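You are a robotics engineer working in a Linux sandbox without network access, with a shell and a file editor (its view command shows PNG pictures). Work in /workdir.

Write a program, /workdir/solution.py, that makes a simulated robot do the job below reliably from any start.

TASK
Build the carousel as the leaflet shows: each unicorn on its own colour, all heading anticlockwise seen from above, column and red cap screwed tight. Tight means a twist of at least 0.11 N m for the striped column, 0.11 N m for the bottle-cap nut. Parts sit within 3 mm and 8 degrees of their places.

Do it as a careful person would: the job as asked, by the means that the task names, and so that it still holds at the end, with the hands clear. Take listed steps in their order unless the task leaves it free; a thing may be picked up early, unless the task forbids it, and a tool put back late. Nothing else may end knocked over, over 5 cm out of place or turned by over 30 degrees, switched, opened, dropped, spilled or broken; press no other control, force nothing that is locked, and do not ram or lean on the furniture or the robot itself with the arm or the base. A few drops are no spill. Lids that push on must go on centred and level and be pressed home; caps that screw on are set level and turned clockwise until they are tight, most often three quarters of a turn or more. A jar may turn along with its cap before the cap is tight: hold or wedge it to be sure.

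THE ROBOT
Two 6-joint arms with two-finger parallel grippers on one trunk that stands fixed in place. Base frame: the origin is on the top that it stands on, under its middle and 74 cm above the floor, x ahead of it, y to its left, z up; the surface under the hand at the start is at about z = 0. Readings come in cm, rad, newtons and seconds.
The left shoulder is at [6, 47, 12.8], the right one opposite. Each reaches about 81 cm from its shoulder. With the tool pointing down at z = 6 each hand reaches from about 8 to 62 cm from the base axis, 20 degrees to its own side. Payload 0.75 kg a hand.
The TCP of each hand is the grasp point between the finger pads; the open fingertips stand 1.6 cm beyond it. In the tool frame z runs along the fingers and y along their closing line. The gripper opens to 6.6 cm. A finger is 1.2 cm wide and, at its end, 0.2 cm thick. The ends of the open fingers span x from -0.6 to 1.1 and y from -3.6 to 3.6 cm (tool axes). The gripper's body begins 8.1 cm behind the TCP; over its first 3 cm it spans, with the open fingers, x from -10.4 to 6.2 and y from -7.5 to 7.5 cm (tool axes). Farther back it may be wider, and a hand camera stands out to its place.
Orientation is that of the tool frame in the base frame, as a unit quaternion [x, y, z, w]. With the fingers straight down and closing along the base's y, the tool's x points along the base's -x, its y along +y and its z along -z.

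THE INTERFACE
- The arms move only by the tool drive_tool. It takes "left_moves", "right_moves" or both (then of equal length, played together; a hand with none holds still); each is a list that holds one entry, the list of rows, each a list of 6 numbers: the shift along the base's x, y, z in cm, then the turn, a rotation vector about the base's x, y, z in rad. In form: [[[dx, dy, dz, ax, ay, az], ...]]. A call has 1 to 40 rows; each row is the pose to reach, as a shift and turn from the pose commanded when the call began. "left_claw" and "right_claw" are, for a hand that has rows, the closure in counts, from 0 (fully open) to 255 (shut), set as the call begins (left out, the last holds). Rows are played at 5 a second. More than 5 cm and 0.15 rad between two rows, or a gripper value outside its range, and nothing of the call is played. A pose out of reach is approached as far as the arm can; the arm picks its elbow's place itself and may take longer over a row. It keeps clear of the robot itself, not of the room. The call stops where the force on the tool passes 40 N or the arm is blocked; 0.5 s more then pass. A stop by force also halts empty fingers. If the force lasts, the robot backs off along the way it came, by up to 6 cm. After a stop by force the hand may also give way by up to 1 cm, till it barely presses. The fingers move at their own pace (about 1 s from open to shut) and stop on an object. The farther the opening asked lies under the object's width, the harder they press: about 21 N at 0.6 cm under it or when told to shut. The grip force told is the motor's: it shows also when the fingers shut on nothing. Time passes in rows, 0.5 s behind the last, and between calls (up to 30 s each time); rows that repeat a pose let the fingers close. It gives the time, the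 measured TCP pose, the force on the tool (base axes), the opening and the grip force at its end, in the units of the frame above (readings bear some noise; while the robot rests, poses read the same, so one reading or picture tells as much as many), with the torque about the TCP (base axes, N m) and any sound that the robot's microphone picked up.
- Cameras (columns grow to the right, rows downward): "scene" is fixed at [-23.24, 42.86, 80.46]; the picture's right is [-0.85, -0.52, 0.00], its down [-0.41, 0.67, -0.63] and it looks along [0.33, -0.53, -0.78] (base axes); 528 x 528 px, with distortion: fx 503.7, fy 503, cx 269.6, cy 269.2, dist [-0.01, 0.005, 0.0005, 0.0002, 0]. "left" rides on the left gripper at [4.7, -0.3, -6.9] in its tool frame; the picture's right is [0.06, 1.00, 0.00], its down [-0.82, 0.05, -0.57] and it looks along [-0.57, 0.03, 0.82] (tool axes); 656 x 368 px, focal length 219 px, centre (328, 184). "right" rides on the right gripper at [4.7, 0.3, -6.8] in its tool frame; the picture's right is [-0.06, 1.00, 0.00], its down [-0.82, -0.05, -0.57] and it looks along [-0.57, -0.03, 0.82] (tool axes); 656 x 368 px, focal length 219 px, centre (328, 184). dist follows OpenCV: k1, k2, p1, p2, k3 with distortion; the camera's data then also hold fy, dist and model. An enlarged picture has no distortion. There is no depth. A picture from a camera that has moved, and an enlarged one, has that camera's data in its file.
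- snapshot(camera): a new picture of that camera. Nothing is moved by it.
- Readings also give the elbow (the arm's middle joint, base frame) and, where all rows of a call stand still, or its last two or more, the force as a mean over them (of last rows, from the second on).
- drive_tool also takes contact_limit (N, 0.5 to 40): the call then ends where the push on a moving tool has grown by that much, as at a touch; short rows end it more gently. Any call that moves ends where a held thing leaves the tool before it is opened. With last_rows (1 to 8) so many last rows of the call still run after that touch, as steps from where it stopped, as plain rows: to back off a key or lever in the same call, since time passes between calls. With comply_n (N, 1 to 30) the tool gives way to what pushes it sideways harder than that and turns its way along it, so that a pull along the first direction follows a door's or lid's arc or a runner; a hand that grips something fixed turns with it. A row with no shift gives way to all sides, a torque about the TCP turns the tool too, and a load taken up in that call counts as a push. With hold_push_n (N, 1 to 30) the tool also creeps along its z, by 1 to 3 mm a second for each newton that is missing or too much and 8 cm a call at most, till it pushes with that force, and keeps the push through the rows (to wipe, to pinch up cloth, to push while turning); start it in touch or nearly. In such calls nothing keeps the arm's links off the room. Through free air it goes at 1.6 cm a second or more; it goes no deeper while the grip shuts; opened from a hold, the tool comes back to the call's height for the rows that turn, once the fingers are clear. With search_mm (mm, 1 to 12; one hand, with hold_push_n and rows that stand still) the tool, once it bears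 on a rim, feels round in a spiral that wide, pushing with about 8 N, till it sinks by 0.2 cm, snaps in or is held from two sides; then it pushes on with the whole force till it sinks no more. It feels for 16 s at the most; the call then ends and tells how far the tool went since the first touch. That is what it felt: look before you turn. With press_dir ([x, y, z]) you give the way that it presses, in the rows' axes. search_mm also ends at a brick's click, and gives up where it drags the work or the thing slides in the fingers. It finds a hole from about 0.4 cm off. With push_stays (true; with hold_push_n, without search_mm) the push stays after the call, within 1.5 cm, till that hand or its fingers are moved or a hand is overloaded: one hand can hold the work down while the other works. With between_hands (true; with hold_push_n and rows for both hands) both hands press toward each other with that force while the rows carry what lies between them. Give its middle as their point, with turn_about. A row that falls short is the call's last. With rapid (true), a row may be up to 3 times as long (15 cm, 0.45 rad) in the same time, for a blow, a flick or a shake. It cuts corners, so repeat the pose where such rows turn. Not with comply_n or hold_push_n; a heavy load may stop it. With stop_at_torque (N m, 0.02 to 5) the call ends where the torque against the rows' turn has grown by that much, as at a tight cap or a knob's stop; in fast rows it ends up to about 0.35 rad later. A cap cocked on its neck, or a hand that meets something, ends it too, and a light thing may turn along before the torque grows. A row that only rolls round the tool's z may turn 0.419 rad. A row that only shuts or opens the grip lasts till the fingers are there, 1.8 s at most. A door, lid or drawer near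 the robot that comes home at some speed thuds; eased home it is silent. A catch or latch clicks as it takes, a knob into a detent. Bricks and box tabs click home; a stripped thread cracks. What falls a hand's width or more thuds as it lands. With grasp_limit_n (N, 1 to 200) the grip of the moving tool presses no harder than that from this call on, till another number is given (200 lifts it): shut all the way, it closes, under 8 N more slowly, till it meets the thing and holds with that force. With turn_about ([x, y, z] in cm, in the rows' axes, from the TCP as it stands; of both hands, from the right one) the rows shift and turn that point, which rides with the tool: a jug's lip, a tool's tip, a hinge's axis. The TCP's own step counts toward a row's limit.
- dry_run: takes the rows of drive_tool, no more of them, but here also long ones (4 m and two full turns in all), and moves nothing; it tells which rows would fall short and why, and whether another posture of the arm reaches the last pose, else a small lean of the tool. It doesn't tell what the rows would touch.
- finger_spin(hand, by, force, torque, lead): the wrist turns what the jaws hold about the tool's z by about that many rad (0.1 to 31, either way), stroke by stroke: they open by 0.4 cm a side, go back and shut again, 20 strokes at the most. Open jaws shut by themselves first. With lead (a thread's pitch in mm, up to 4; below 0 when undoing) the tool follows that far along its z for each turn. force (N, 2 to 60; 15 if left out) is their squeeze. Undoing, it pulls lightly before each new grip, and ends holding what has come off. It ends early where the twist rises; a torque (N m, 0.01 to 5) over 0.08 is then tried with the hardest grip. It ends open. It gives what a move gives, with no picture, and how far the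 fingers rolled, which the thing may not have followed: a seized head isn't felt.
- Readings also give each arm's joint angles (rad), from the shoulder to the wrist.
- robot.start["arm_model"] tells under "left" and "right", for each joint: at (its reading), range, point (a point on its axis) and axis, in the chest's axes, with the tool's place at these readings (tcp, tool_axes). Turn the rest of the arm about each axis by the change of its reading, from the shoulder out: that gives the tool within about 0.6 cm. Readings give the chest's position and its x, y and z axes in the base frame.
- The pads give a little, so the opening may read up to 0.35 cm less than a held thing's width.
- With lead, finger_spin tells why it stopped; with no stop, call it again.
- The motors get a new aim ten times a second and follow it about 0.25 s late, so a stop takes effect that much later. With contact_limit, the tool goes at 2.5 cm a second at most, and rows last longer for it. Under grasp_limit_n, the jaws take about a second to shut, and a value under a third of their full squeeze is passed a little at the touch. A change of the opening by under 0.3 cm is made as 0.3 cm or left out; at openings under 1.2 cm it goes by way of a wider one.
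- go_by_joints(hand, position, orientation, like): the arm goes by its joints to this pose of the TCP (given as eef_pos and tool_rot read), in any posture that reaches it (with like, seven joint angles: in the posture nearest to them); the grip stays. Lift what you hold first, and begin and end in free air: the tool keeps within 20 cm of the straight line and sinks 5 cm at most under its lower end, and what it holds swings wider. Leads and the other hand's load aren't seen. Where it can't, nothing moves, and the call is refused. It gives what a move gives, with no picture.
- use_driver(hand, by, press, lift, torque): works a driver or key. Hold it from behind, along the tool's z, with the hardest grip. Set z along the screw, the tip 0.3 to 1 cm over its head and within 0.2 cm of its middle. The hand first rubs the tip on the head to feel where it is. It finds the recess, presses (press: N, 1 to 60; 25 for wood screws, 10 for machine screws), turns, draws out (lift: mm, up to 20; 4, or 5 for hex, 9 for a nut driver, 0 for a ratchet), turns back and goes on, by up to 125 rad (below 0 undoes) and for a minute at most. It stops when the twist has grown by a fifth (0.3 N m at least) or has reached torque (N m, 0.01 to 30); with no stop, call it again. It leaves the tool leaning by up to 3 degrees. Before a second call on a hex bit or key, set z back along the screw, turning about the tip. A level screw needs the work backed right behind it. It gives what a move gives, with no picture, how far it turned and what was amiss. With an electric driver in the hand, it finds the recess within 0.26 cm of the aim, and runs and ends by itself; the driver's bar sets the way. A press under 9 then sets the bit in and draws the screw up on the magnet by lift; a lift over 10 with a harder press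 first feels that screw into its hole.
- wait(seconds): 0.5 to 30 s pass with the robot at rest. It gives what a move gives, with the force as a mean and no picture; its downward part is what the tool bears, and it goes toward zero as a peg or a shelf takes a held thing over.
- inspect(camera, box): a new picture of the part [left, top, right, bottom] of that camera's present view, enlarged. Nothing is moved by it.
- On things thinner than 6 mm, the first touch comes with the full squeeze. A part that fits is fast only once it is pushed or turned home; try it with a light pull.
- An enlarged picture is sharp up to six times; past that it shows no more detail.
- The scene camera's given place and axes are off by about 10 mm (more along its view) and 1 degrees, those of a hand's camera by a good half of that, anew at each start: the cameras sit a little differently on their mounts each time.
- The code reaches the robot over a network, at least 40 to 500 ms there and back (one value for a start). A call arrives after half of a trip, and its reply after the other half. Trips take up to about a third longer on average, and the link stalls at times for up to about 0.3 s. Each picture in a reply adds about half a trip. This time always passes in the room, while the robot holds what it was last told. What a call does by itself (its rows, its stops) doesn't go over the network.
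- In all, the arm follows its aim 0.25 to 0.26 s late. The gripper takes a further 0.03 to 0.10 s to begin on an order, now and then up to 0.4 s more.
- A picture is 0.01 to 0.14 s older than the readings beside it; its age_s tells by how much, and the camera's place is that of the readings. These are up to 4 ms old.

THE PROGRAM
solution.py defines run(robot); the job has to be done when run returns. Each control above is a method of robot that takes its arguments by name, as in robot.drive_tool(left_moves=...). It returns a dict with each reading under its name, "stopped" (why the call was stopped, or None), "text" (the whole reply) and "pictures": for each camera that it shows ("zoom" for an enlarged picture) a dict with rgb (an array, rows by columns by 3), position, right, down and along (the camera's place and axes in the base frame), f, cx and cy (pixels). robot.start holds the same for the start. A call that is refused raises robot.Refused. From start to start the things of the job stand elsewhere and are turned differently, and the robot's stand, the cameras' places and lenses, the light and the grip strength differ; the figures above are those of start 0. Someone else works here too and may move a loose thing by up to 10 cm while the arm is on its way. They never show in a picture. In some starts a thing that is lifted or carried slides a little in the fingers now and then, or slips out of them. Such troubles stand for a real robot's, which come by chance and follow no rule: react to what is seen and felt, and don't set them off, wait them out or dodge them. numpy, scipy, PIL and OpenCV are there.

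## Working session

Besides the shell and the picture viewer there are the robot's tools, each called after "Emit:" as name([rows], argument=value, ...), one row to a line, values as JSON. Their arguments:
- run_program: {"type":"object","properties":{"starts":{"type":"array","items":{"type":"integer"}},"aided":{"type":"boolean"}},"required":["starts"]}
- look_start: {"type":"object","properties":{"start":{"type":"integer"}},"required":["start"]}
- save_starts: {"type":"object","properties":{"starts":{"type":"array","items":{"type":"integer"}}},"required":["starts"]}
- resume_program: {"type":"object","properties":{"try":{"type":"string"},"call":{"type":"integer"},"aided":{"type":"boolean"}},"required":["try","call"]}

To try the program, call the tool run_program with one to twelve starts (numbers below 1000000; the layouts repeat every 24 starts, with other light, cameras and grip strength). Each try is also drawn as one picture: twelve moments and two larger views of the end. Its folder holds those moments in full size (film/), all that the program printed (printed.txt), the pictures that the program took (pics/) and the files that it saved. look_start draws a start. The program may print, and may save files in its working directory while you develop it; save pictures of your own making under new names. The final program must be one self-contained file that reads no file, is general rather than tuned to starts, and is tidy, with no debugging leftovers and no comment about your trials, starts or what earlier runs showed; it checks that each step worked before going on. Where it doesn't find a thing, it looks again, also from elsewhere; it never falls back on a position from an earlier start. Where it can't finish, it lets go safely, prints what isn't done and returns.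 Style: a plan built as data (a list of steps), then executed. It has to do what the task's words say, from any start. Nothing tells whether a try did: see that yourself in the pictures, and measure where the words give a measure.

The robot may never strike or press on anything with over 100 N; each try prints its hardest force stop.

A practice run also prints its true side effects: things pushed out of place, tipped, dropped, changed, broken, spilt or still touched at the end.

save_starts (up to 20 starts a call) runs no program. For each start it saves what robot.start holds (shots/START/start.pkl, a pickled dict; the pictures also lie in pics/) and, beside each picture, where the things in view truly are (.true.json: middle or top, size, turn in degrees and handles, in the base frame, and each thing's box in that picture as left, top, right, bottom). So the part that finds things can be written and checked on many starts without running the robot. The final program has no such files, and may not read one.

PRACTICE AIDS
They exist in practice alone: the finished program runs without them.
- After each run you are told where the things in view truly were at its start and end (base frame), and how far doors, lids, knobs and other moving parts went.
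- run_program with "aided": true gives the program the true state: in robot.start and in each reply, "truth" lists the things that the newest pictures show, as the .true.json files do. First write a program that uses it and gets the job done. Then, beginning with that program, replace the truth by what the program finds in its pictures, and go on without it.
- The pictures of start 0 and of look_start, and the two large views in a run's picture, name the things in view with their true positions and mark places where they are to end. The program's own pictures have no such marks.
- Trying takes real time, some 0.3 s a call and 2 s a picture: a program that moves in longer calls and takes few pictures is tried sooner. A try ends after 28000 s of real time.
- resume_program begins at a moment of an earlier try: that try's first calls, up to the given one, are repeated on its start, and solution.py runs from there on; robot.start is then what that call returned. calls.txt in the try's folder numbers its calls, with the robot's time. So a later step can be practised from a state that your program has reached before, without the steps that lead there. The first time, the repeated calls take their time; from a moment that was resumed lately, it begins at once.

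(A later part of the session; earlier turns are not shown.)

```bash
cd /workdir/s; cat f_job.py
```

```text
# ---------------------------------------------------------------- taking and placing

TIGHT = .11  # N m
PUSH = 15  # N; the hand leans down while it screws, so that the base does not turn along


class Job(Cell):
    """The moves that build the carousel."""

    def __init__(self, robot):
        super().__init__(robot)
        self.part, self.origin = None, None  # the part at hand, and where it was taken from
        self.watcher = None  # the arm that watches it
        self.misses = []  # the parts and tool poses with which taking has just failed

    def seat(self, part):
        """Where the part belongs."""
        if part in self.unicorns:
            return self.deck.T @ self.deck.slot(part.colour)
        return self.base.T @ pose(part.level * UP)

    def entry(self, part):
        """How far above its seat the part begins to engage."""
        if part in self.unicorns:
            return SLOT_TOP - .4
        return (7.6 if part.level < 7.6 else self.column.level + 12.4) - part.level

    def height(self, part):
        """How far the part is above its seat."""
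        return part.place[2] - self.seat(part)[2, 3]

    def marks(self, part):
        """The parts of the carousel by which the seat of this one is found."""
        if part in self.unicorns:
            return [self.deck]
        return {self.column: [self.base, self.deck], self.canopy: [self.deck, self.column],
                self.cap: [self.canopy, self.column]}.get(part, [self.base])

    # ------------------------------------------------------------ choosing

    def settings(self, arm, part, grip):
        """The part's poses at its seat that the hand can serve with this grip, best first, each after its mark."""
        room, seat, choices = self.gauge(arm, part.width + 1.2, [part], False), self.seat(part), []
        for T in [seat] if part.flat else [seat @ yawed(yaw) for yaw in range(0, 360, 15)]:
            tool = T @ inv(grip)
            q = arm.solve(raised(tool, self.entry(part) + 1.5))
            if q is not None and arm.solve(tool, q) is not None and room(tool) > .2:
                choices.append((arm.ease(q) + min(room(tool), 2), T))
        return sorted(choices, key=lambda choice: -choice[0])

    def missed(self, T):
        """How often taking a part has just failed at about this tool pose."""
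        return sum(norm(gap_to(T, miss) / np.repeat([3, .4], 3)) < 1 for _, miss in self.misses)

    def choose_grasp(self, arm, part):
        """The best tool pose for taking the part, in the part's frame, after a mark for how good it is."""
        room, choices, setting = self.gauge(arm, part.width + 1.6, [part], False), [], {}
        for grasp in part.grasps():
            T = part.T @ grasp
            gap = min(room(T), room(raised(T, 3)))
            q = arm.solve(T) if gap > .15 else None
            if q is not None and arm.solve(raised(T, 7), q) is not None:
                kind = tuple(np.round((grasp[:3, :3] if part.flat else grasp[2, :3]).ravel(), 2))
                if kind not in setting:
                    setting[kind] = max([mark for mark, _ in self.settings(arm, part, inv(grasp))], default=-20)
                mark = 2 * min(gap, 1.5) + arm.ease(q) + setting[kind] - (180 - tilt_of(T)) / 60 - self.missed(T)
                choices.append((mark, grasp))
        return next(((mark, grasp) for mark, grasp in sorted(choices, key=lambda choice: -choice[0])
                     if mark > -9 and arm.clears_itself(part.T @ grasp)), (-9, None))

    def choose(self, parts):
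        """The mark, hand, part and grasp with which one of these parts is best brought to its seat."""
        choices = [(mark - 3 * ramp(norm(part.place - arm.shoulder), 35, 65), arm, part, grasp)
                   for arm in self.arms for part in parts if norm(part.place - arm.shoulder) < 70
                   for mark, grasp in [self.choose_grasp(arm, part)] if mark > -9]
        return max(choices, key=lambda choice: choice[0], default=(-9, None, None, None))

    # ------------------------------------------------------------ seeing closely

    def refit(self, arm, part, reach=.7):
        """Looks at a part that should be near where it is believed to be."""
        view, outline = self.look(arm, part.frame(reach + .5)), self.outline([part], part.T)
        slack = .8 * reach, part.wobble if part in self.built else part.slack
        for ways in ((0 * UP, .6 * UP, -.6 * UP, *ring(4) * .8), ring(10) * 1.4):
            fit = best_fit([view], outline, [shifted(part.T, reach * way) for way in ways], slack, reach, .7)
            if fit.share > .25 + reach / 5 and fit.support > 12:
                part.T = part.upright(fit.T) if part.thread and part in self.built else fit.T
                return
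        raise Trouble(f'the {part.name} is not where it was')

    def fit_load(self, arm, views):
        """Finds the load's pose in views that are given in the tool frame. It may have slipped between the pads.

        A flat one can be all but hidden in both views, and is then taken to sit as it did."""
        part, pad = arm.load, pose((.35, 0, 1))
        part.T, grip = arm.tool @ arm.grip, part.squared(arm.grip) if part.flat else arm.grip
        starts = [pad @ pose(turn=(0, tip, 0)) @ inv(pad) @ grip for tip in np.radians([0, -8, 8, -18, 18, -30, 30])]
        starts += [shifted(grip, way) for way in ((-.7, 0, 0), (.7, 0, 0), (0, 0, .7), (0, 0, -.7), (0, 0, 1.4))]
        starts[1:1] = [grip @ yawed(turn) for turn in (-7, 7, -15, 15, -25, 25) if part is self.deck]
        fit = best_fit(views, self.outline([part], part.T), starts, part.play, .6, .6)
        if fit.share > .35:
            arm.grip = fit.T
        elif not part.flat:
            raise Trouble(f'the {part.name} is not in the hand as it should be')
        part.T = arm.tool @ arm.grip

    def check_load(self, arm):
        """Sees with the hand's own camera how a round load sits in the fingers."""
        if not arm.load.flat:
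            self.fit_load(arm, [self.look(arm, arm.load.frame(1)).moved(inv(arm.tool))])

    def watch(self, arm, points, mark, across, elevations):
        """Puts a hand where its camera sees these points and the mark, if it can along the line across."""
        middle, choices, scene = points.mean(0), [], moved(mark.T, mark.skin)
        for yaw in arm.heading(middle) + np.arange(-105, 106, 15):
            for elevation in elevations:
                for distance in (19, 23, 27):
                    poses = [arm.aimed(middle, yaw, elevation, distance, off) for off in (15, 30, 42)]
                    eye = moved(poses[0], arm.lens.T[:3, 3])
                    hidden = np.any([part.hides(moved(inv(part.T), points), moved(inv(part.T), eye), .12)
                                     for part in self.known()], axis=0).mean()
                    merit = (min(abs(bearing(yaw) @ across), .9) - 3 * hidden - distance / 50
                             - abs(elevation - elevations[0]) / 100)
                    choices += [(merit - k / 20 + arm.lens.sees(arm.lens.project(moved(inv(T), scene))).mean(), T)
                                for k, T in enumerate(poses)]
        for T in self.free(arm, (T for _, T in sorted(choices, key=lambda choice: -choice[0])), 3):
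            return self.travel(arm, T, opening=OPEN)
        raise Trouble(f'the {arm.side} hand finds no place to watch from')

    def watch_load(self, arm, across):
        """Puts the other hand where it sees the place at which the load goes on."""
        part = arm.load
        below = np.outer([-5.5, -5] if part.broad else [-1.6, -1, -.5, 0], UP)
        self.watch(self.other(arm), moved(raised(self.seat(part), self.entry(part) + 1.5), below), self.marks(part)[0],
                   across, (22, 14, 30))

    def register(self, view, parts, at):
        """The move that takes these parts of the carousel to where the view shows them, or None."""
        rock = .04 if parts == [self.deck] else .012
        slack = (.5, (rock, rock, .03 if self.deck in parts else .001))
        starts = [shifted(at, view.T[:3, :3] @ way) for way in (0 * UP, *ring(4) * .7)]
        starts += [self.deck.T @ yawed(turn) @ inv(self.deck.T) @ at for turn in (-7, 7, -14, 14) if self.deck in parts]
        fit = best_fit([view], self.outline(parts, at), starts, slack, .7, .66)
        return fit.T @ inv(at) if fit.share > .5 and fit.support > 20 else None

    def measure(self, arm):
        """Sees from two sides how the held part stands to its seat. A broad one blocks its own hand's view."""
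        part, marks, watcher, views = arm.load, self.marks(arm.load), self.other(arm), []
        for n, seer in enumerate((watcher if part.broad else arm, watcher)):
            if n and part.broad:
                self.watch_load(arm, unit(np.cross(UP, part.place - moved(watcher.tool, watcher.lens.T[:3, 3]))))
            view = self.look(seer, np.r_[marks[0].frame(.3), part.frame(.5)])
            move = self.register(view, marks, raised(self.seat(part), self.entry(part)))
            if move is None and seer is watcher:
                raise Trouble('the carousel is not where it was')
            if move is not None and seer is arm:
                self.put(self.base, move @ self.base.T)
                move = pose()
            if move is not None:
                views.append(view.moved(inv(move @ arm.tool)))
        self.fit_load(arm, views)

    def fit_seated(self, watcher, part, height):
        """Looks at a part that should sit that much above its seat. Gives the fit, and how far off that place it is."""
        marks = self.marks(part)
        points = [moved(each.T, each.skin[::len(each.skin) // 12]) for each in [part] + marks[:part is self.canopy]]
        self.watch(watcher, np.concatenate(points), marks[0], part.T[:3, 1], (25, 35, 15))
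        view = self.look(watcher, np.r_[marks[0].frame(.5), part.frame(.5)])
        move = self.register(view, marks, part.T)
        if move is None:
            raise Trouble('the carousel is not where it was')
        self.put(self.base, move @ self.base.T)
        seat = part.T = raised(self.seat(part), height) @ yawed(0 if part.flat else yaw_of(inv(self.base.T) @ part.T))
        slack = (.07, .07, .5), (.05, .05, part.slack[2] / 5)
        fit = best_fit([view], self.outline([part], seat), [raised(seat, z) for z in (0, .4, .9, 1.5)], slack, .4, .65)
        return fit, gap_to(seat, fit.T)

    def check_seat(self, watcher, part, height=0.):
        """Sees that a part that was let go sits at its seat, or that much above it. In doubt both hands have a look."""
        fits = []
        for arm in (watcher, self.other(watcher)):
            self.rest(self.other(arm))
            fit, miss = self.fit_seated(arm, part, height)
            if fit.share > .4 and abs(miss[2]) < .22 and norm(miss[3:5]) < .12:
                return
            fits.append(fit)
        fit = max(fits, key=lambda fit: fit.share)
        if fit.share > .4:
            part.T = fit.T
        if fit.share <= .4 or not part.thread:
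            self.built.remove(part)
        raise Trouble(f'the {part.name} does not sit in its place')

    # ------------------------------------------------------------ moves

    def close(self, arm, part):
        """Shuts the fingers on the part."""
        arm.set_opening(0)
        if not arm.holds(part):
            raise Trouble(f'the fingers missed the {part.name}')
        arm.load, arm.grip, part.held = part, part.squared(inv(arm.tool) @ part.T), True
        part.T = arm.tool @ arm.grip

    def take(self, arm, part, grasp):
        """Brings the fingers round the part, looking at it on the way, and shuts them."""
        self.rest(self.other(arm))
        self.misses.append((part, part.T @ grasp))
        was, top, room = part.place, part.clearance(grasp), self.gauge(arm, part.width + 1.6, [part], False)
        above = raised(part.T @ grasp, top + .5)
        lookouts = [raised(above @ pose((0, y, 0)), more) for more in (1.5, 4.5, 0) for y in part.asides]
        lookouts = (T for T in lookouts if all(room(between(T, above, share)) > .5 for share in np.arange(0, 1, .2)))
        self.travel(arm, next(self.free(arm, lookouts, 1), above), opening=OPEN)
        self.refit(arm, part)
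        arm.set_opening(part.width + 1.6)
        arm.slide(raised(part.T @ grasp, top + .5), 1.5)
        arm.settle(raised(part.T @ grasp, 2), .25)
        self.refit(arm, part, .4)
        arm.settle(part.T @ grasp, .15)
        self.close(arm, part)
        self.misses.clear()
        for other in self.unicorns if part.flat and part not in self.built else ():  # their board may have slid
            if other is not part and other not in self.built:
                other.T = shifted(other.T, (part.place - was) * [.7, .7, 0])

    def pick(self, arm, part, grasp):
        """Takes the part and draws it straight up out of whatever it stands in."""
        self.take(arm, part, grasp)
        self.origin = part.T
        arm.play(arm.way_to(raised(arm.tool, 2), pace=.5) + arm.way_to(raised(arm.tool, 5), pace=1.2)[2:])
        self.check_load(arm)

    def let_go(self, arm):
        part, arm.load = arm.load, None
        part.held = False
        arm.set_opening(part.width + 1.6)

    def release(self, arm):
        """Lets go and draws the fingers clear of the part."""
        above = moved(arm.load.T, arm.load.skin)[:, 2].max() - arm.tool[2, 3] + TIP
        self.let_go(arm)
        self.rise(arm, np.clip(above, 2.5, 3.5))

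    def rise(self, arm, height):
        """Goes straight up, as far as the arm reaches."""
        paths = (arm.straight(arm.q, raised(arm.tool, share * height), 1.2) for share in (1, .6, .3))
        arm.play(next(filter(None, paths), [arm.q]))

    def bring(self, arm):
        """Carries the load over its seat, and the other hand to where it can watch. Gives the load's turn there."""
        part, watcher = arm.load, self.other(arm)
        self.rest(watcher)
        settings = self.settings(arm, part, arm.grip)
        if not settings:
            raise Trouble(f'the {arm.side} hand cannot bring the {part.name} to its place')
        turn, hover = inv(self.seat(part)) @ settings[0][1], raised(settings[0][1], self.entry(part) + 1.5)
        self.travel(arm, hover @ inv(arm.grip))
        self.check_load(arm)
        arm.settle(raised(hover, -.5) @ inv(arm.grip), .4)
        self.watch_load(arm, bearing(watcher.heading(part.place) + 45) if part.broad else arm.tool[:3, 1])
        return turn

    def line_up(self, arm, turn):
        """Brings the load close and straight above its seat."""
        part = arm.load
        for _ in range(5):
            self.measure(arm)
            goal = raised(self.seat(part) @ turn, self.entry(part) + .6)
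            miss = gap_to(part.T, goal)
            arm.settle(goal @ inv(arm.grip), .13)
            if norm(miss[:2]) < .3 and norm(miss[3:5]) < .035 and abs(miss[2]) < .6:
                return
        raise Trouble(f'the {part.name} cannot be lined up')

    def press_to(self, arm, seat, height, enough):
        """Tells whether the load has got down far enough, after a push to that height if it had not."""
        if self.height(arm.load) > enough - .15:
            arm.slide(raised(seat, height) @ inv(arm.grip), .4)
        return self.height(arm.load) < enough

    def gets_home(self, arm, seat):
        """Whether the load, once it has engaged, gets as far as it goes without being screwed."""
        part, deck = arm.load, self.deck
        if not part.flat:
            return part.thread > 0 or self.press_to(arm, seat, -.1, .3) or self.press_to(arm, seat, -.4, .6)
        move = self.register(self.look(arm, deck.frame(.3)), [deck], deck.T)
        if move is not None:  # the deck rocks under the hand, and rights itself afterwards
            self.put(deck, shifted(deck.T, (moved(move, deck.place) - deck.place) * [1, 1, 0]) @ yawed(yaw_of(move)))
        return norm(gap_to(self.seat(part), part.T)[:2]) < .5 and self.height(part) < .8

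    def insert(self, arm, turn):
        """Lowers the load onto its stud or into its slot. If it lands on the rim, it is lifted and lined up anew."""
        part = arm.load
        entry = self.entry(part)
        for _ in range(5):
            self.line_up(arm, turn)
            seat = self.seat(part) @ turn
            arm.play(arm.way_to(*(seat @ pose((0, y, entry + z)) @ inv(arm.grip) for y, z in part.feel), pace=.24))
            if self.press_to(arm, seat, entry + part.feel[-1][1] - .4, entry - part.bite) and self.gets_home(arm, seat):
                return
            arm.slide(raised(seat, entry + 1) @ inv(arm.grip), .5)
        raise Trouble(f'the {part.name} does not go on')

    def deck_marks(self, waiting):
        """How well one of the waiting unicorns could be served, for each turn of the deck."""
        deck, marks = self.deck.T, {}
        for angle in range(-90, 91, 15):
            self.put(self.deck, deck @ yawed(angle))
            marks[angle] = self.choose(waiting)[0] - abs(angle) / 150
        self.put(self.deck, deck)
        return marks

    def best_turn(self, arm, hold, marks):
        """The best turn that a hand holding a unicorn at this tool pose can give the deck: mark, angle and path."""
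        room, deck, best = self.gauge(arm, 2, self.built + self.unicorns, False), self.deck.T, (-99, 0, [])
        for way in (-1, 1):
            q, path = None, []
            for angle in way * np.arange(0, 95, 5):
                T = deck @ yawed(angle) @ inv(deck) @ hold
                q = arm.solve(T, q)
                if q is None or room(T) < min(.4, .6 * room(hold)) or arm.solve(raised(T, 4), q) is None:
                    break
                path.append(q)
                if angle in marks:
                    best = max(best, (marks[angle] + arm.ease(q) / 3, angle, list(path)), key=lambda choice: choice[0])
        return best

    def turn_deck(self, arm, marks):
        """Turns the deck by the unicorn in the hand, so that the slot of one that is waiting gets easy to serve."""
        self.rest(self.other(arm))
        _, angle, path = self.best_turn(arm, raised(arm.tool, -.3 - self.height(arm.load)), marks)
        if angle:
            arm.play(path)
            self.put(self.deck, self.deck.T @ yawed(angle))

    def set_aside(self, waiting, least):
        """Sets a part aside, if that gets the mark for serving one of these above the least. Tells whether it did."""
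        for other in self.known(*self.built, *self.unicorns, *self.fixtures, *waiting):
            was, other.T = other.T, None
            (mark, _, freed, _), other.T = self.choose(waiting), was
            _, arm, _, grasp = self.choose([other]) if mark > least else (0, None, None, None)
            if arm is not None:
                spots = [T @ yawed(yaw) for T in self.bare_spot(arm, other, freed) for yaw in range(0, 360, 45)]
                room = self.gauge(arm, other.width + 1.6, [other], False)
                for T in spots:
                    if room(T @ grasp) > 1.5 and arm.solve(T @ grasp) is not None:
                        self.pick(arm, other, grasp)
                        self.origin = raised(T, -.1)
                        self.set_down(arm)
                        return True
        return False

    def bring_slot_round(self, waiting, least):
        """Turns the deck by a unicorn on it, if that gets the mark for serving a waiting one above the least."""
        marks = self.deck_marks(waiting)
        choices = [(self.best_turn(arm, T, marks)[0] - self.missed(T) - ramp(norm(T[:3, 3] - arm.shoulder), 40, 60),
                    arm, part, grasp)
                   for part in self.built if part.flat for arm in self.arms for grasp in part.grasps()
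                   for T in [part.T @ grasp] if self.gauge(arm, 2, [part], False)(T) > .55]
        mark, arm, part, grasp = max(choices, key=lambda choice: choice[0], default=(-9, None, None, None))
        if mark > least:
            self.take(arm, part, grasp)
            self.turn_deck(arm, marks)
            self.release(arm)
            part.T = self.seat(part)
            self.rest(arm)
            self.locate(arm)

    def regrip(self, arm, part):
        """Takes a part that sits on its thread anew, with the wrist turned back."""
        self.let_go(arm)
        arm.wind_back()
        part.T = pose(part.upright(part.T)[:3, 3])
        self.refit(arm, part, .8)
        arm.settle(part.T @ part.grasp(yaw_of(arm.tool @ hand_pose((0, 0, 0), 0))), .17)
        self.close(arm, part)
        T = part.T
        self.put(self.base, yawed(yaw_of(self.base.T), part.place * [1, 1, 0]))
        part.T = T

    def take_to_screw(self, part):
        """Takes a part that sits on its thread from straight above, with the hand that reaches best."""
        choices = [(arm.ease(q * [1, 1, 1, 1, 1, 0]) - arm.clockwise * q[5] / 10, arm, grasp) for arm in self.arms
                   for grasp in map(part.grasp, range(0, 360, 10))
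                   for q in [arm.solve(raised(part.T @ grasp, part.clearance(grasp) + .5))]
                   if q is not None and abs(q[5]) < ROLL]
        if not choices:
            raise Trouble(f'no hand can turn the {part.name}')
        _, arm, grasp = max(choices, key=lambda choice: choice[0])
        self.take(arm, part, grasp)
        return arm

    def set_down(self, arm):
        """Puts the load back where it was taken from."""
        part = arm.load
        self.travel(arm, raised(self.origin, 3) @ inv(arm.grip))
        arm.settle(raised(self.origin, 2) @ inv(arm.grip))
        arm.slide(self.origin @ inv(arm.grip), .3)
        self.release(arm)
        part.T = self.origin

    # ------------------------------------------------------------ steps

    def holder(self):
        return next((arm for arm in self.arms if arm.load), None)

    def put_on(self, parts):
        """Takes the best placed of these parts to its seat, or goes on with that."""
        if self.part not in self.built:
            waiting, arm = [part for part in parts if part not in self.built], self.holder()
            if arm is None:
                choice = self.choose(waiting)
                if choice[0] < 0:
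                    if not self.set_aside(waiting, choice[0] + 1.5) and waiting[0].flat:
                        self.bring_slot_round(waiting, choice[0] + 1.5)
                    choice = self.choose(waiting)
                _, arm, self.part, grasp = choice
                if arm is None:
                    self.part = waiting[0]
                    raise Trouble(f'no hand can get at the {self.part.name}')
                self.pick(arm, self.part, grasp)
            turn = self.bring(arm)
            self.insert(arm, turn)
            self.built.append(self.part)
            if len(waiting) > 1:
                self.turn_deck(arm, self.deck_marks([part for part in waiting if part is not self.part]))
                if self.height(self.part) > .9:
                    self.built.pop()
                    raise Trouble(f'the {self.part.name} came out of its slot')
            if self.part is not self.column:
                self.release(arm)
                self.part.T = raised(self.seat(self.part) @ turn, self.part.thread)
                self.rest(arm)
            self.watcher = self.other(arm)
        if not self.holder():
            self.check_seat(self.watcher, self.part, self.part.thread)

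    def screw(self, parts):
        """Screws a part down, stroke by stroke, and tightens it."""
        part = self.part = parts[0]
        if part not in self.built:
            self.put_on(parts)
        arm = self.holder() or self.take_to_screw(part)
        self.rest(self.other(arm))
        for stroke in range(16):
            push = PUSH + np.clip(2 * (stroke - 5), 0, 7)
            seated = arm.spin(part.place * [1, 1, 0], push)
            self.regrip(arm, part)
            if seated and arm.wring(part.place * [1, 1, 0], push, TIGHT + .09) > TIGHT + .07:
                self.release(arm)
                self.rest(arm)
                part.T = self.seat(part)
                self.locate(self.other(arm))
                return self.check_seat(self.other(arm), part)
        raise Trouble(f'the {part.name} does not get tight')

    def clear_up(self, _):
        for arm in self.arms:
            self.rest(arm)

    def get_clear(self):
        """Frees both hands and takes them to rest. A part that is carried stays in the hand."""
        for arm in self.arms:
            arm.anchor()
            if arm.load and (arm.load in self.built or not arm.holds(arm.load)):
                self.let_go(arm)
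            elif not arm.load and arm.opening < 3.2:
                arm.set_opening(arm.opening + 1.6)
            if self.gauge(arm, arm.opening)(arm.tool) < 2.5:
                self.rise(arm, 6)
        for arm in sorted(self.arms, key=lambda arm: -arm.tool[2, 3] if not arm.load else 0):
            self.rest(arm)

    def recover(self):
        """After a mishap: gets clear, and looks where the carousel and the parts at hand are now."""
        self.get_clear()
        if self.holder() and self.holder().load is not self.part:
            self.set_down(self.holder())
            self.get_clear()
        parts = [part for part in self.parts if part is self.part or part in dict(self.misses)]
        if parts:
            free = [arm for arm in self.arms if not arm.load]
            arm = min(free, key=lambda arm: norm(parts[0].place - arm.shoulder))
            self.locate(arm)
            for part in parts:
                if part.flat and part in self.built:
                    part.T = self.seat(part)
                elif part not in self.built and not part.held:
                    with suppress(Trouble):
                        self.find_again(arm, part)

    def give_up(self):
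        """Lets go of everything without a drop."""
        try:
            self.get_clear()
            if self.holder():
                self.set_down(self.holder())
                self.get_clear()
        except Trouble as trouble:
            print(f'The hands could not be cleared: {trouble}.')
```

```bash
cd /workdir/s; cat a_geo.py b_vis.py g_plan.py
```

```text
"""Builds the unicorn carousel: spacer, deck, column, five unicorns, canopy and cap. Lengths are in cm."""
import copy
from contextlib import suppress
from functools import cache

import cv2
import numpy as np
from numpy.linalg import inv
from scipy.optimize import least_squares
from scipy.spatial.transform import Rotation


class Trouble(Exception):
    """A step did not go as it should."""


# ---------------------------------------------------------------- geometry

UP = np.array([0., 0., 1.])


def norm(v):
    return np.linalg.norm(v, axis=-1)


def unit(v):
    v = np.asarray(v, float)
    return v / np.maximum(norm(v), 1e-9)[..., None]


def ramp(x, a, b):
    return np.clip((x - a) / (b - a), 0, 1)


def wrap(angle):
    return (angle + np.pi) % (2 * np.pi) - np.pi


def pose(place=(0, 0, 0), turn=(0, 0, 0)):
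    """A 4 x 4 pose from a place and a rotation vector or matrix."""
    T, turn = np.eye(4), np.array(turn, float)
    T[:3, :3] = turn if turn.ndim == 2 else cv2.Rodrigues(turn)[0]
    T[:3, 3] = place
    return T


def moved(T, X):
    return np.asarray(X, float) @ T[:3, :3].T + T[:3, 3]


def rotvec(T):
    return Rotation.from_matrix(T[:3, :3]).as_rotvec()


def gap_to(A, B):
    """The shift and the turn that lead from pose A to pose B."""
    return np.r_[B[:3, 3] - A[:3, 3], rotvec(B @ inv(A))]


def shifted(T, by):
    return pose(by) @ T


def raised(T, height):
    return shifted(T, height * UP)


def between(A, B, share):
    gap = gap_to(A, B) * share
    return pose(A[:3, 3] + gap[:3], pose(turn=gap[3:])[:3, :3] @ A[:3, :3])


def yawed(degrees, place=(0, 0, 0)):
    return pose(place, np.radians(degrees) * UP)


def yaw_of(T):
    return np.degrees(np.arctan2(T[1, 0] - T[0, 1], T[0, 0] + T[1, 1]))


def tilt_of(T):
    return np.degrees(np.arccos(np.clip(T[2, 2], -1, 1)))


def hand_pose(place, yaw, pitch=0):
    """Fingers down, the camera looking toward yaw, and the fingertips swung that way by pitch (degrees)."""
    return yawed(yaw, place) @ pose(turn=(0, np.radians(180 - pitch), 0))


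def ring(n, start=0, end=2 * np.pi):
    a = start + (end - start) * (np.arange(n) + .5) / n
    return np.c_[np.cos(a), np.sin(a), 0 * a]


def bearing(degrees):
    return yawed(degrees)[:3, 0]


# ---------------------------------------------------------------- pictures

# Middle and half width of the hue (degrees), least and most saturation there, and its fall for each degree more.
PAINTS = {'wood': (39, 15, .26, .56, .014), 'yellow': (54, 12, .47, 1, .014), 'horn': (39, 10, .66, 1, 0),
          'green': (132, 22, .24, 1, 0), 'blue': (202, 14, .26, 1, 0), 'purple': (285, 23, .21, 1, 0),
          'pink': (337, 17, .2, .56, 0), 'red': (3, 9, .56, 1, 0), 'ribs': (2, 12, .25, 1, 0)}


def likeness(rgb, paints):
    """How well colours fit any of the named paints, from 0 to 1. A leading '!' asks for none of them."""
    if paints == 'any':
        return np.ones(rgb.shape[:-1], np.float32)
    hsv = cv2.cvtColor(np.ascontiguousarray(rgb, np.float32).reshape(-1, 1, 3), cv2.COLOR_RGB2HSV)
    h, s, v = np.moveaxis(hsv.reshape(rgb.shape), -1, 0)
    best = np.zeros_like(h)
    for name in paints.lstrip('!').split():
        if name == 'grey':
            match = ramp(s, .32, .18)
        elif name == 'white':
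            match = ramp(s, .32, .18) * ramp(v, 50, 80)
        elif name == 'lit':
            match = ramp(v, 55, 75)
        elif name == 'glare':  # so bright that the cool colours cannot be told apart
            match = .7 * ramp(v, 225, 240) * ramp(s, .06, .12) * (h > 150)
        elif name == 'black':
            match = ramp(v, 135, 95) * ramp(s * v, 45, 25)
        else:
            hue, half, least, most, fall = PAINTS[name]
            off = (h - hue + 180) % 360 - 180
            match = (ramp(np.abs(off), half + 5, half) * ramp(v, 12, 28)
                     * ramp(s + fall * off, least - .08, least + .02) * ramp(s + fall * off, most + .1, most))
        best = np.maximum(best, match)
    return 1 - best if paints[0] == '!' else best


class View:
    """A picture, its camera's pose, and a mask of what is covered in it."""

    def __init__(self, picture):
        self.image = picture['rgb'].astype(np.float32)
        self.focal, self.centre = picture['f'], np.array([picture['cx'], picture['cy']]) - .5
        axes = Rotation.from_matrix(np.c_[picture['right'], picture['down'], picture['along']])
        self.T = pose(picture['position'], axes.as_matrix())
        self.covered = np.zeros(self.image.shape[:2], np.uint8)
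        self.smaller = []  # the picture at half the size, once it has been asked for

    def moved(self, T):
        other = copy.copy(self)
        other.T, other.covered = T @ self.T, self.covered.copy()
        return other

    def halved(self):
        if not self.smaller:
            self.smaller += cv2.pyrDown(self.image), []
        other = copy.copy(self)
        (other.image, other.smaller), other.covered = self.smaller, self.covered[::2, ::2]
        other.focal, other.centre = self.focal / 2, self.centre / 2
        return other

    def eye(self, T):
        """The camera's place in the frame T."""
        return moved(inv(T), self.T[:3, 3])

    def project(self, X):
        d = moved(inv(self.T), X)
        return self.centre + self.focal * d[..., :2] / np.maximum(d[..., 2:], .02)

    def cover(self, points):
        """Masks the convex body that these points span."""
        points = points[moved(inv(self.T), points)[:, 2] > .3]
        if len(points) > 2:
            hull = cv2.convexHull(np.round(self.project(points)).clip(-30000, 30000).astype(np.int32))
            cv2.fillConvexPoly(self.covered, hull, 1)
            cv2.polylines(self.covered, [hull], True, 1, 5)

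    def pixels(self, uv):
        height, width = self.covered.shape
        return (uv[..., 1] + .5).clip(0, height - 1).astype(int), (uv[..., 0] + .5).clip(0, width - 1).astype(int)

    def sees(self, uv, margin=2):
        inside = (uv > margin) & (uv < np.array(self.covered.shape[::-1]) - 1 - margin)
        return inside[..., 0] & inside[..., 1] & (self.covered[self.pixels(uv)] == 0)

    def sample(self, uv):
        return cv2.remap(self.image, uv.astype(np.float32), None, cv2.INTER_CUBIC,
                         borderMode=cv2.BORDER_REPLICATE).clip(0, 255)

    def balance(self, points):
        """Takes most of the colour cast out of the picture, going by what is grey at these points. Gives that cast."""
        uv = self.project(points)
        colours = self.image[self.pixels(uv)]
        greys = colours[self.sees(uv) & (likeness(colours, 'white') > .5)]
        cast = np.median(greys / greys.mean(1, keepdims=True), axis=0) ** .7 if len(greys) > 10 else 1
        self.image = self.image / cast
        return cast

    def paint(self, paints, spread=0):
        """The likeness of each pixel to these paints, at its best within so many pixels."""
        if spread:
            return cv2.dilate(cv2.blur(self.paint(paints), (2, 2)), np.ones((2 * spread + 1,) * 2, np.uint8))
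        if paints[0] == '!':
            return 1 - self.paint(paints[1:])
        if paints == 'hole':
            value = cv2.GaussianBlur(self.image.max(2), (0, 0), .6)
            around = cv2.morphologyEx(value, cv2.MORPH_CLOSE, np.ones((int(self.focal / 9) | 1,) * 2, np.uint8))
            return ramp(value / (around + 1), .8, .5)
        return likeness(self.image, paints)


class Edge:
    """Points of an outline, the step from each to the next, the way out of it, and the paints on its two sides."""

    def __init__(self, X, along, out, inside='any', outside='any', shown=True, weight=1., darker=0):
        self.X, self.along, self.out = X, np.broadcast_to(along, X.shape), np.broadcast_to(out, X.shape)
        self.kind = inside, outside, weight, darker
        self.shown = np.ones(len(X), bool) & shown

    def moved(self, T):
        turn = T[:3, :3].T
        return Edge(moved(T, self.X), self.along @ turn, self.out @ turn, *self.kind[:2], self.shown, *self.kind[2:])

    def facing(self, eye, sign=1, least=0.):
        self.shown &= sign * (unit(eye - self.X) * self.out).sum(1) > least
        return self


def merged(edges):
    """The shown points of these edges, as one edge of each kind."""
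    return [Edge(*(np.concatenate([getattr(edge, name)[edge.shown] for edge in edges if edge.kind == kind])
                   for name in ('X', 'along', 'out')), *kind[:2], True, *kind[2:])
            for kind in dict.fromkeys(edge.kind for edge in edges)]


def circle(radius, z, n, *paints, arc=(0, 2 * np.pi), **more):
    u = ring(n, *arc)
    return Edge(u * radius + z * UP, np.cross(UP, u) * radius * (arc[1] - arc[0]) / n, u, *paints, **more)


def line(a, b, n, out, *paints, **more):
    a, b = np.asarray(a, float), np.asarray(b, float)
    return Edge(a + np.outer((np.arange(n) + .5) / n, b - a), (b - a) / n, np.asarray(out, float), *paints, **more)


def flanks(radius, low, high, eye, n, *paints, **more):
    """The two sides of an upright cylinder, as the eye sees them."""
    distance = max(norm(eye[:2]), 1e-6)
    spread = np.arccos(min(radius / distance, 1))
    ways = [bearing(np.degrees(np.arctan2(eye[1], eye[0]) + sign * spread)) for sign in (-1, 1)]
    return [line(u * radius + low * UP, u * radius + high * UP, n, u, *paints, shown=distance > 1.3 * radius, **more)
            for u in ways]


def rounded_rim(radius, z, rounding, eye, n, *paints, **more):
    """The upper rim of a cylinder with a rounded edge, where it is a silhouette."""
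    u = ring(n)
    core = u * (radius - rounding) + (z - rounding) * UP
    outward, upward = ((eye - core) * u).sum(1), eye[2] - core[:, 2]
    slope = np.arctan2(upward, outward) - np.arccos(np.minimum(rounding / np.hypot(outward, upward), 1))
    normal = u * np.cos(slope)[:, None] + np.outer(np.sin(slope), UP)
    return Edge(core + rounding * normal, np.cross(UP, u) * radius * 2 * np.pi / n, normal, *paints,
                shown=(slope > 0) & (slope < np.pi / 2), **more)


def find_edges(view, edges, T, reach):
    """Seeks the picture's edge across each outline point, up to reach pixels away.

    Gives the points, their finds, normals and weights, and the weight of all that was sought."""
    across = np.arange(-int(reach) - 4, int(reach) + 4.1, .5)
    found, sought = [(np.zeros((0, 3)), np.zeros((0, 2)), np.zeros((0, 2)), np.zeros(0))], 0.
    for edge in merged(edges):
        inside, outside, weight, darker = edge.kind
        uv = view.project(moved(T, edge.X))
        use = view.sees(uv, 3)
        if not use.any():
            continue
        X, uv = edge.X[use], uv[use]
        tangent = view.project(moved(T, X + .1 * edge.along[use])) - uv
        weight, tangent = weight * np.minimum(norm(tangent) / .3, 1), unit(tangent)
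        normal = tangent[:, ::-1] * [1, -1]
        normal[((view.project(moved(T, X + .01 * edge.out[use])) - uv) * normal).sum(1) < 0] *= -1
        spots = uv[:, None] + across[:, None] * normal[:, None]
        profile = sum(view.sample(spots + k * tangent[:, None]) for k in (-1, 0, 1)) / 3
        change = np.roll(profile, -2, 1) - np.roll(profile, 2, 1)
        light = change.mean(2)
        strength = np.sqrt(light ** 2 + 2 * ((change - light[..., None]) ** 2).sum(2))
        score = np.sqrt(ramp(strength / (profile.mean(2) + 30), .03, .25))
        score *= np.roll(likeness(profile, inside), 4, 1) * np.roll(likeness(profile, outside), -4, 1)
        score *= (strength >= np.roll(strength, 1, 1)) & (strength >= np.roll(strength, -1, 1))
        score *= (darker * light >= 0) & (np.abs(across) <= reach) & view.sees(spots)
        row = np.arange(len(X))
        best = np.argmax(score * np.exp(-.7 * (across / reach) ** 2), 1).clip(1, len(across) - 2)
        before, peak, after = (strength[row, best + k] for k in (-1, 0, 1))
        offset = across[best] + .25 * np.clip((before - after) / np.minimum(before - 2 * peak + after, -1e-3), -1, 1)
        good = score[row, best] > .2
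        sought += weight.sum()
        found.append((X[good], (uv + offset[:, None] * normal)[good], normal[good], (weight * score[row, best])[good]))
    return [np.concatenate(column) for column in zip(*found)], sought


class Fit:
    """The pose within reach of a guess that puts an outline on the pictures' edges.

    slack is the spread of the guess along and about its own axes (cm, rad). share tells how much of the visible
    outline lies on edges, and support how much outline that is."""

    def __init__(self, views, outline, guess, slack, reach=.6):
        prior = np.diag(1 / np.r_[np.broadcast_to(slack[0], 3), np.broadcast_to(slack[1], 3)] ** 2)
        T, rounds_left = guess, 2
        while rounds_left:
            finds, widest = [], 0
            for view in views:
                edges = outline(view.eye(T))
                pixels = reach * view.focal / np.median(norm(np.concatenate([edge.X for edge in edges]) - view.eye(T)))
                widest = max(widest, pixels)
                while pixels > 9:
                    view, pixels = view.halved(), pixels / 2
                finds.append((view, max(pixels, 2.5), *find_edges(view, edges, T, max(pixels, 2.5))))
            for turn in range(4):
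                off = inv(guess) @ T
                H, b, self.support = prior.copy(), -prior @ np.r_[off[:3, 3], rotvec(off)], 0.
                for view, pixels, (X, uv, normal, weight), _ in finds:
                    seen, scale = inv(view.T) @ T, max(.5, pixels / (1 + 1.3 * turn))
                    d = moved(seen, X)
                    miss = ((uv - view.project(moved(T, X))) * normal).sum(1)
                    G = np.c_[normal, -(normal * d[:, :2]).sum(1) / d[:, 2]] * (view.focal / d[:, 2:]) @ seen[:3, :3]
                    J = np.c_[G, np.cross(X, G)]
                    w = weight / (1 + (miss / scale) ** 2) ** 2 / (2 * scale) ** 2
                    H += J.T @ (J * w[:, None])
                    b += J.T @ (w * miss)
                    self.support += weight[np.abs(miss) < 1.2].sum()
                step = np.linalg.solve(H, b)
                T = T @ pose(step[:3], step[3:])
            rounds_left -= widest < 4
            reach *= .6
        self.T, self.spread = T, np.sqrt(np.diag(np.linalg.inv(H)))
        self.sought = sum(find[3] for find in finds)
        self.share = self.support / max(self.sought, 1)
        self.merit = self.support * self.share


def best_fit(views, outline, guesses, slack, reach, enough):
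    """The fit from the first guess that is good enough, or else the best. A later guess has to be clearly better."""
    fits = []
    for guess in guesses:
        fits.append(Fit(views, outline, guess, slack, reach))
        if fits[-1].share > enough:
            break
    return max(fits, key=lambda fit: fit.merit * (1.15 if fit is fits[0] else 1))


# ---------------------------------------------------------------- the plan

UNICORNS = [f'{colour} unicorn' for colour in COLOURS]
ATTEMPTS = 5

# What is to be done, the step that does it, and the parts that it is about.
PLAN = [('finding the base', Job.calibrate, []),
        ('finding the parts', Job.survey, ['deck', 'canopy', 'column', *UNICORNS, 'cap', 'spacer']),
        ('spacer on the stud', Job.put_on, ['spacer']),
        ('deck on the spacer', Job.put_on, ['deck']),
        ('column on the stud', Job.put_on, ['column']),
        ('column screwed tight', Job.screw, ['column']),
        *[(f'{nth} unicorn on its colour', Job.put_on, UNICORNS)
          for nth in ('first', 'second', 'third', 'fourth', 'fifth')],
        ('canopy on the column', Job.put_on, ['canopy']),
        ('cap on the stud', Job.put_on, ['cap']),
        ('cap screwed tight', Job.screw, ['cap']),
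        ('hands clear', Job.clear_up, [])]


def carry_out(job, step, names):
    """Does one step, again after each mishap. Tells whether it worked."""
    job.part = None
    for attempt in range(ATTEMPTS):
        try:
            if attempt:
                job.recover()
            step(job, [part for part in job.parts if part.name in names])
            return True
        except Trouble as trouble:
            print(f'Trouble: {trouble}.')
    return False


def run(robot):
    job = Job(robot)
    for n, (_, step, names) in enumerate(PLAN):
        if not carry_out(job, step, names):
            job.give_up()
            print('Not done:', '; '.join(goal for goal, _, _ in PLAN[n:]))
            return
    print('The carousel is built.')
```

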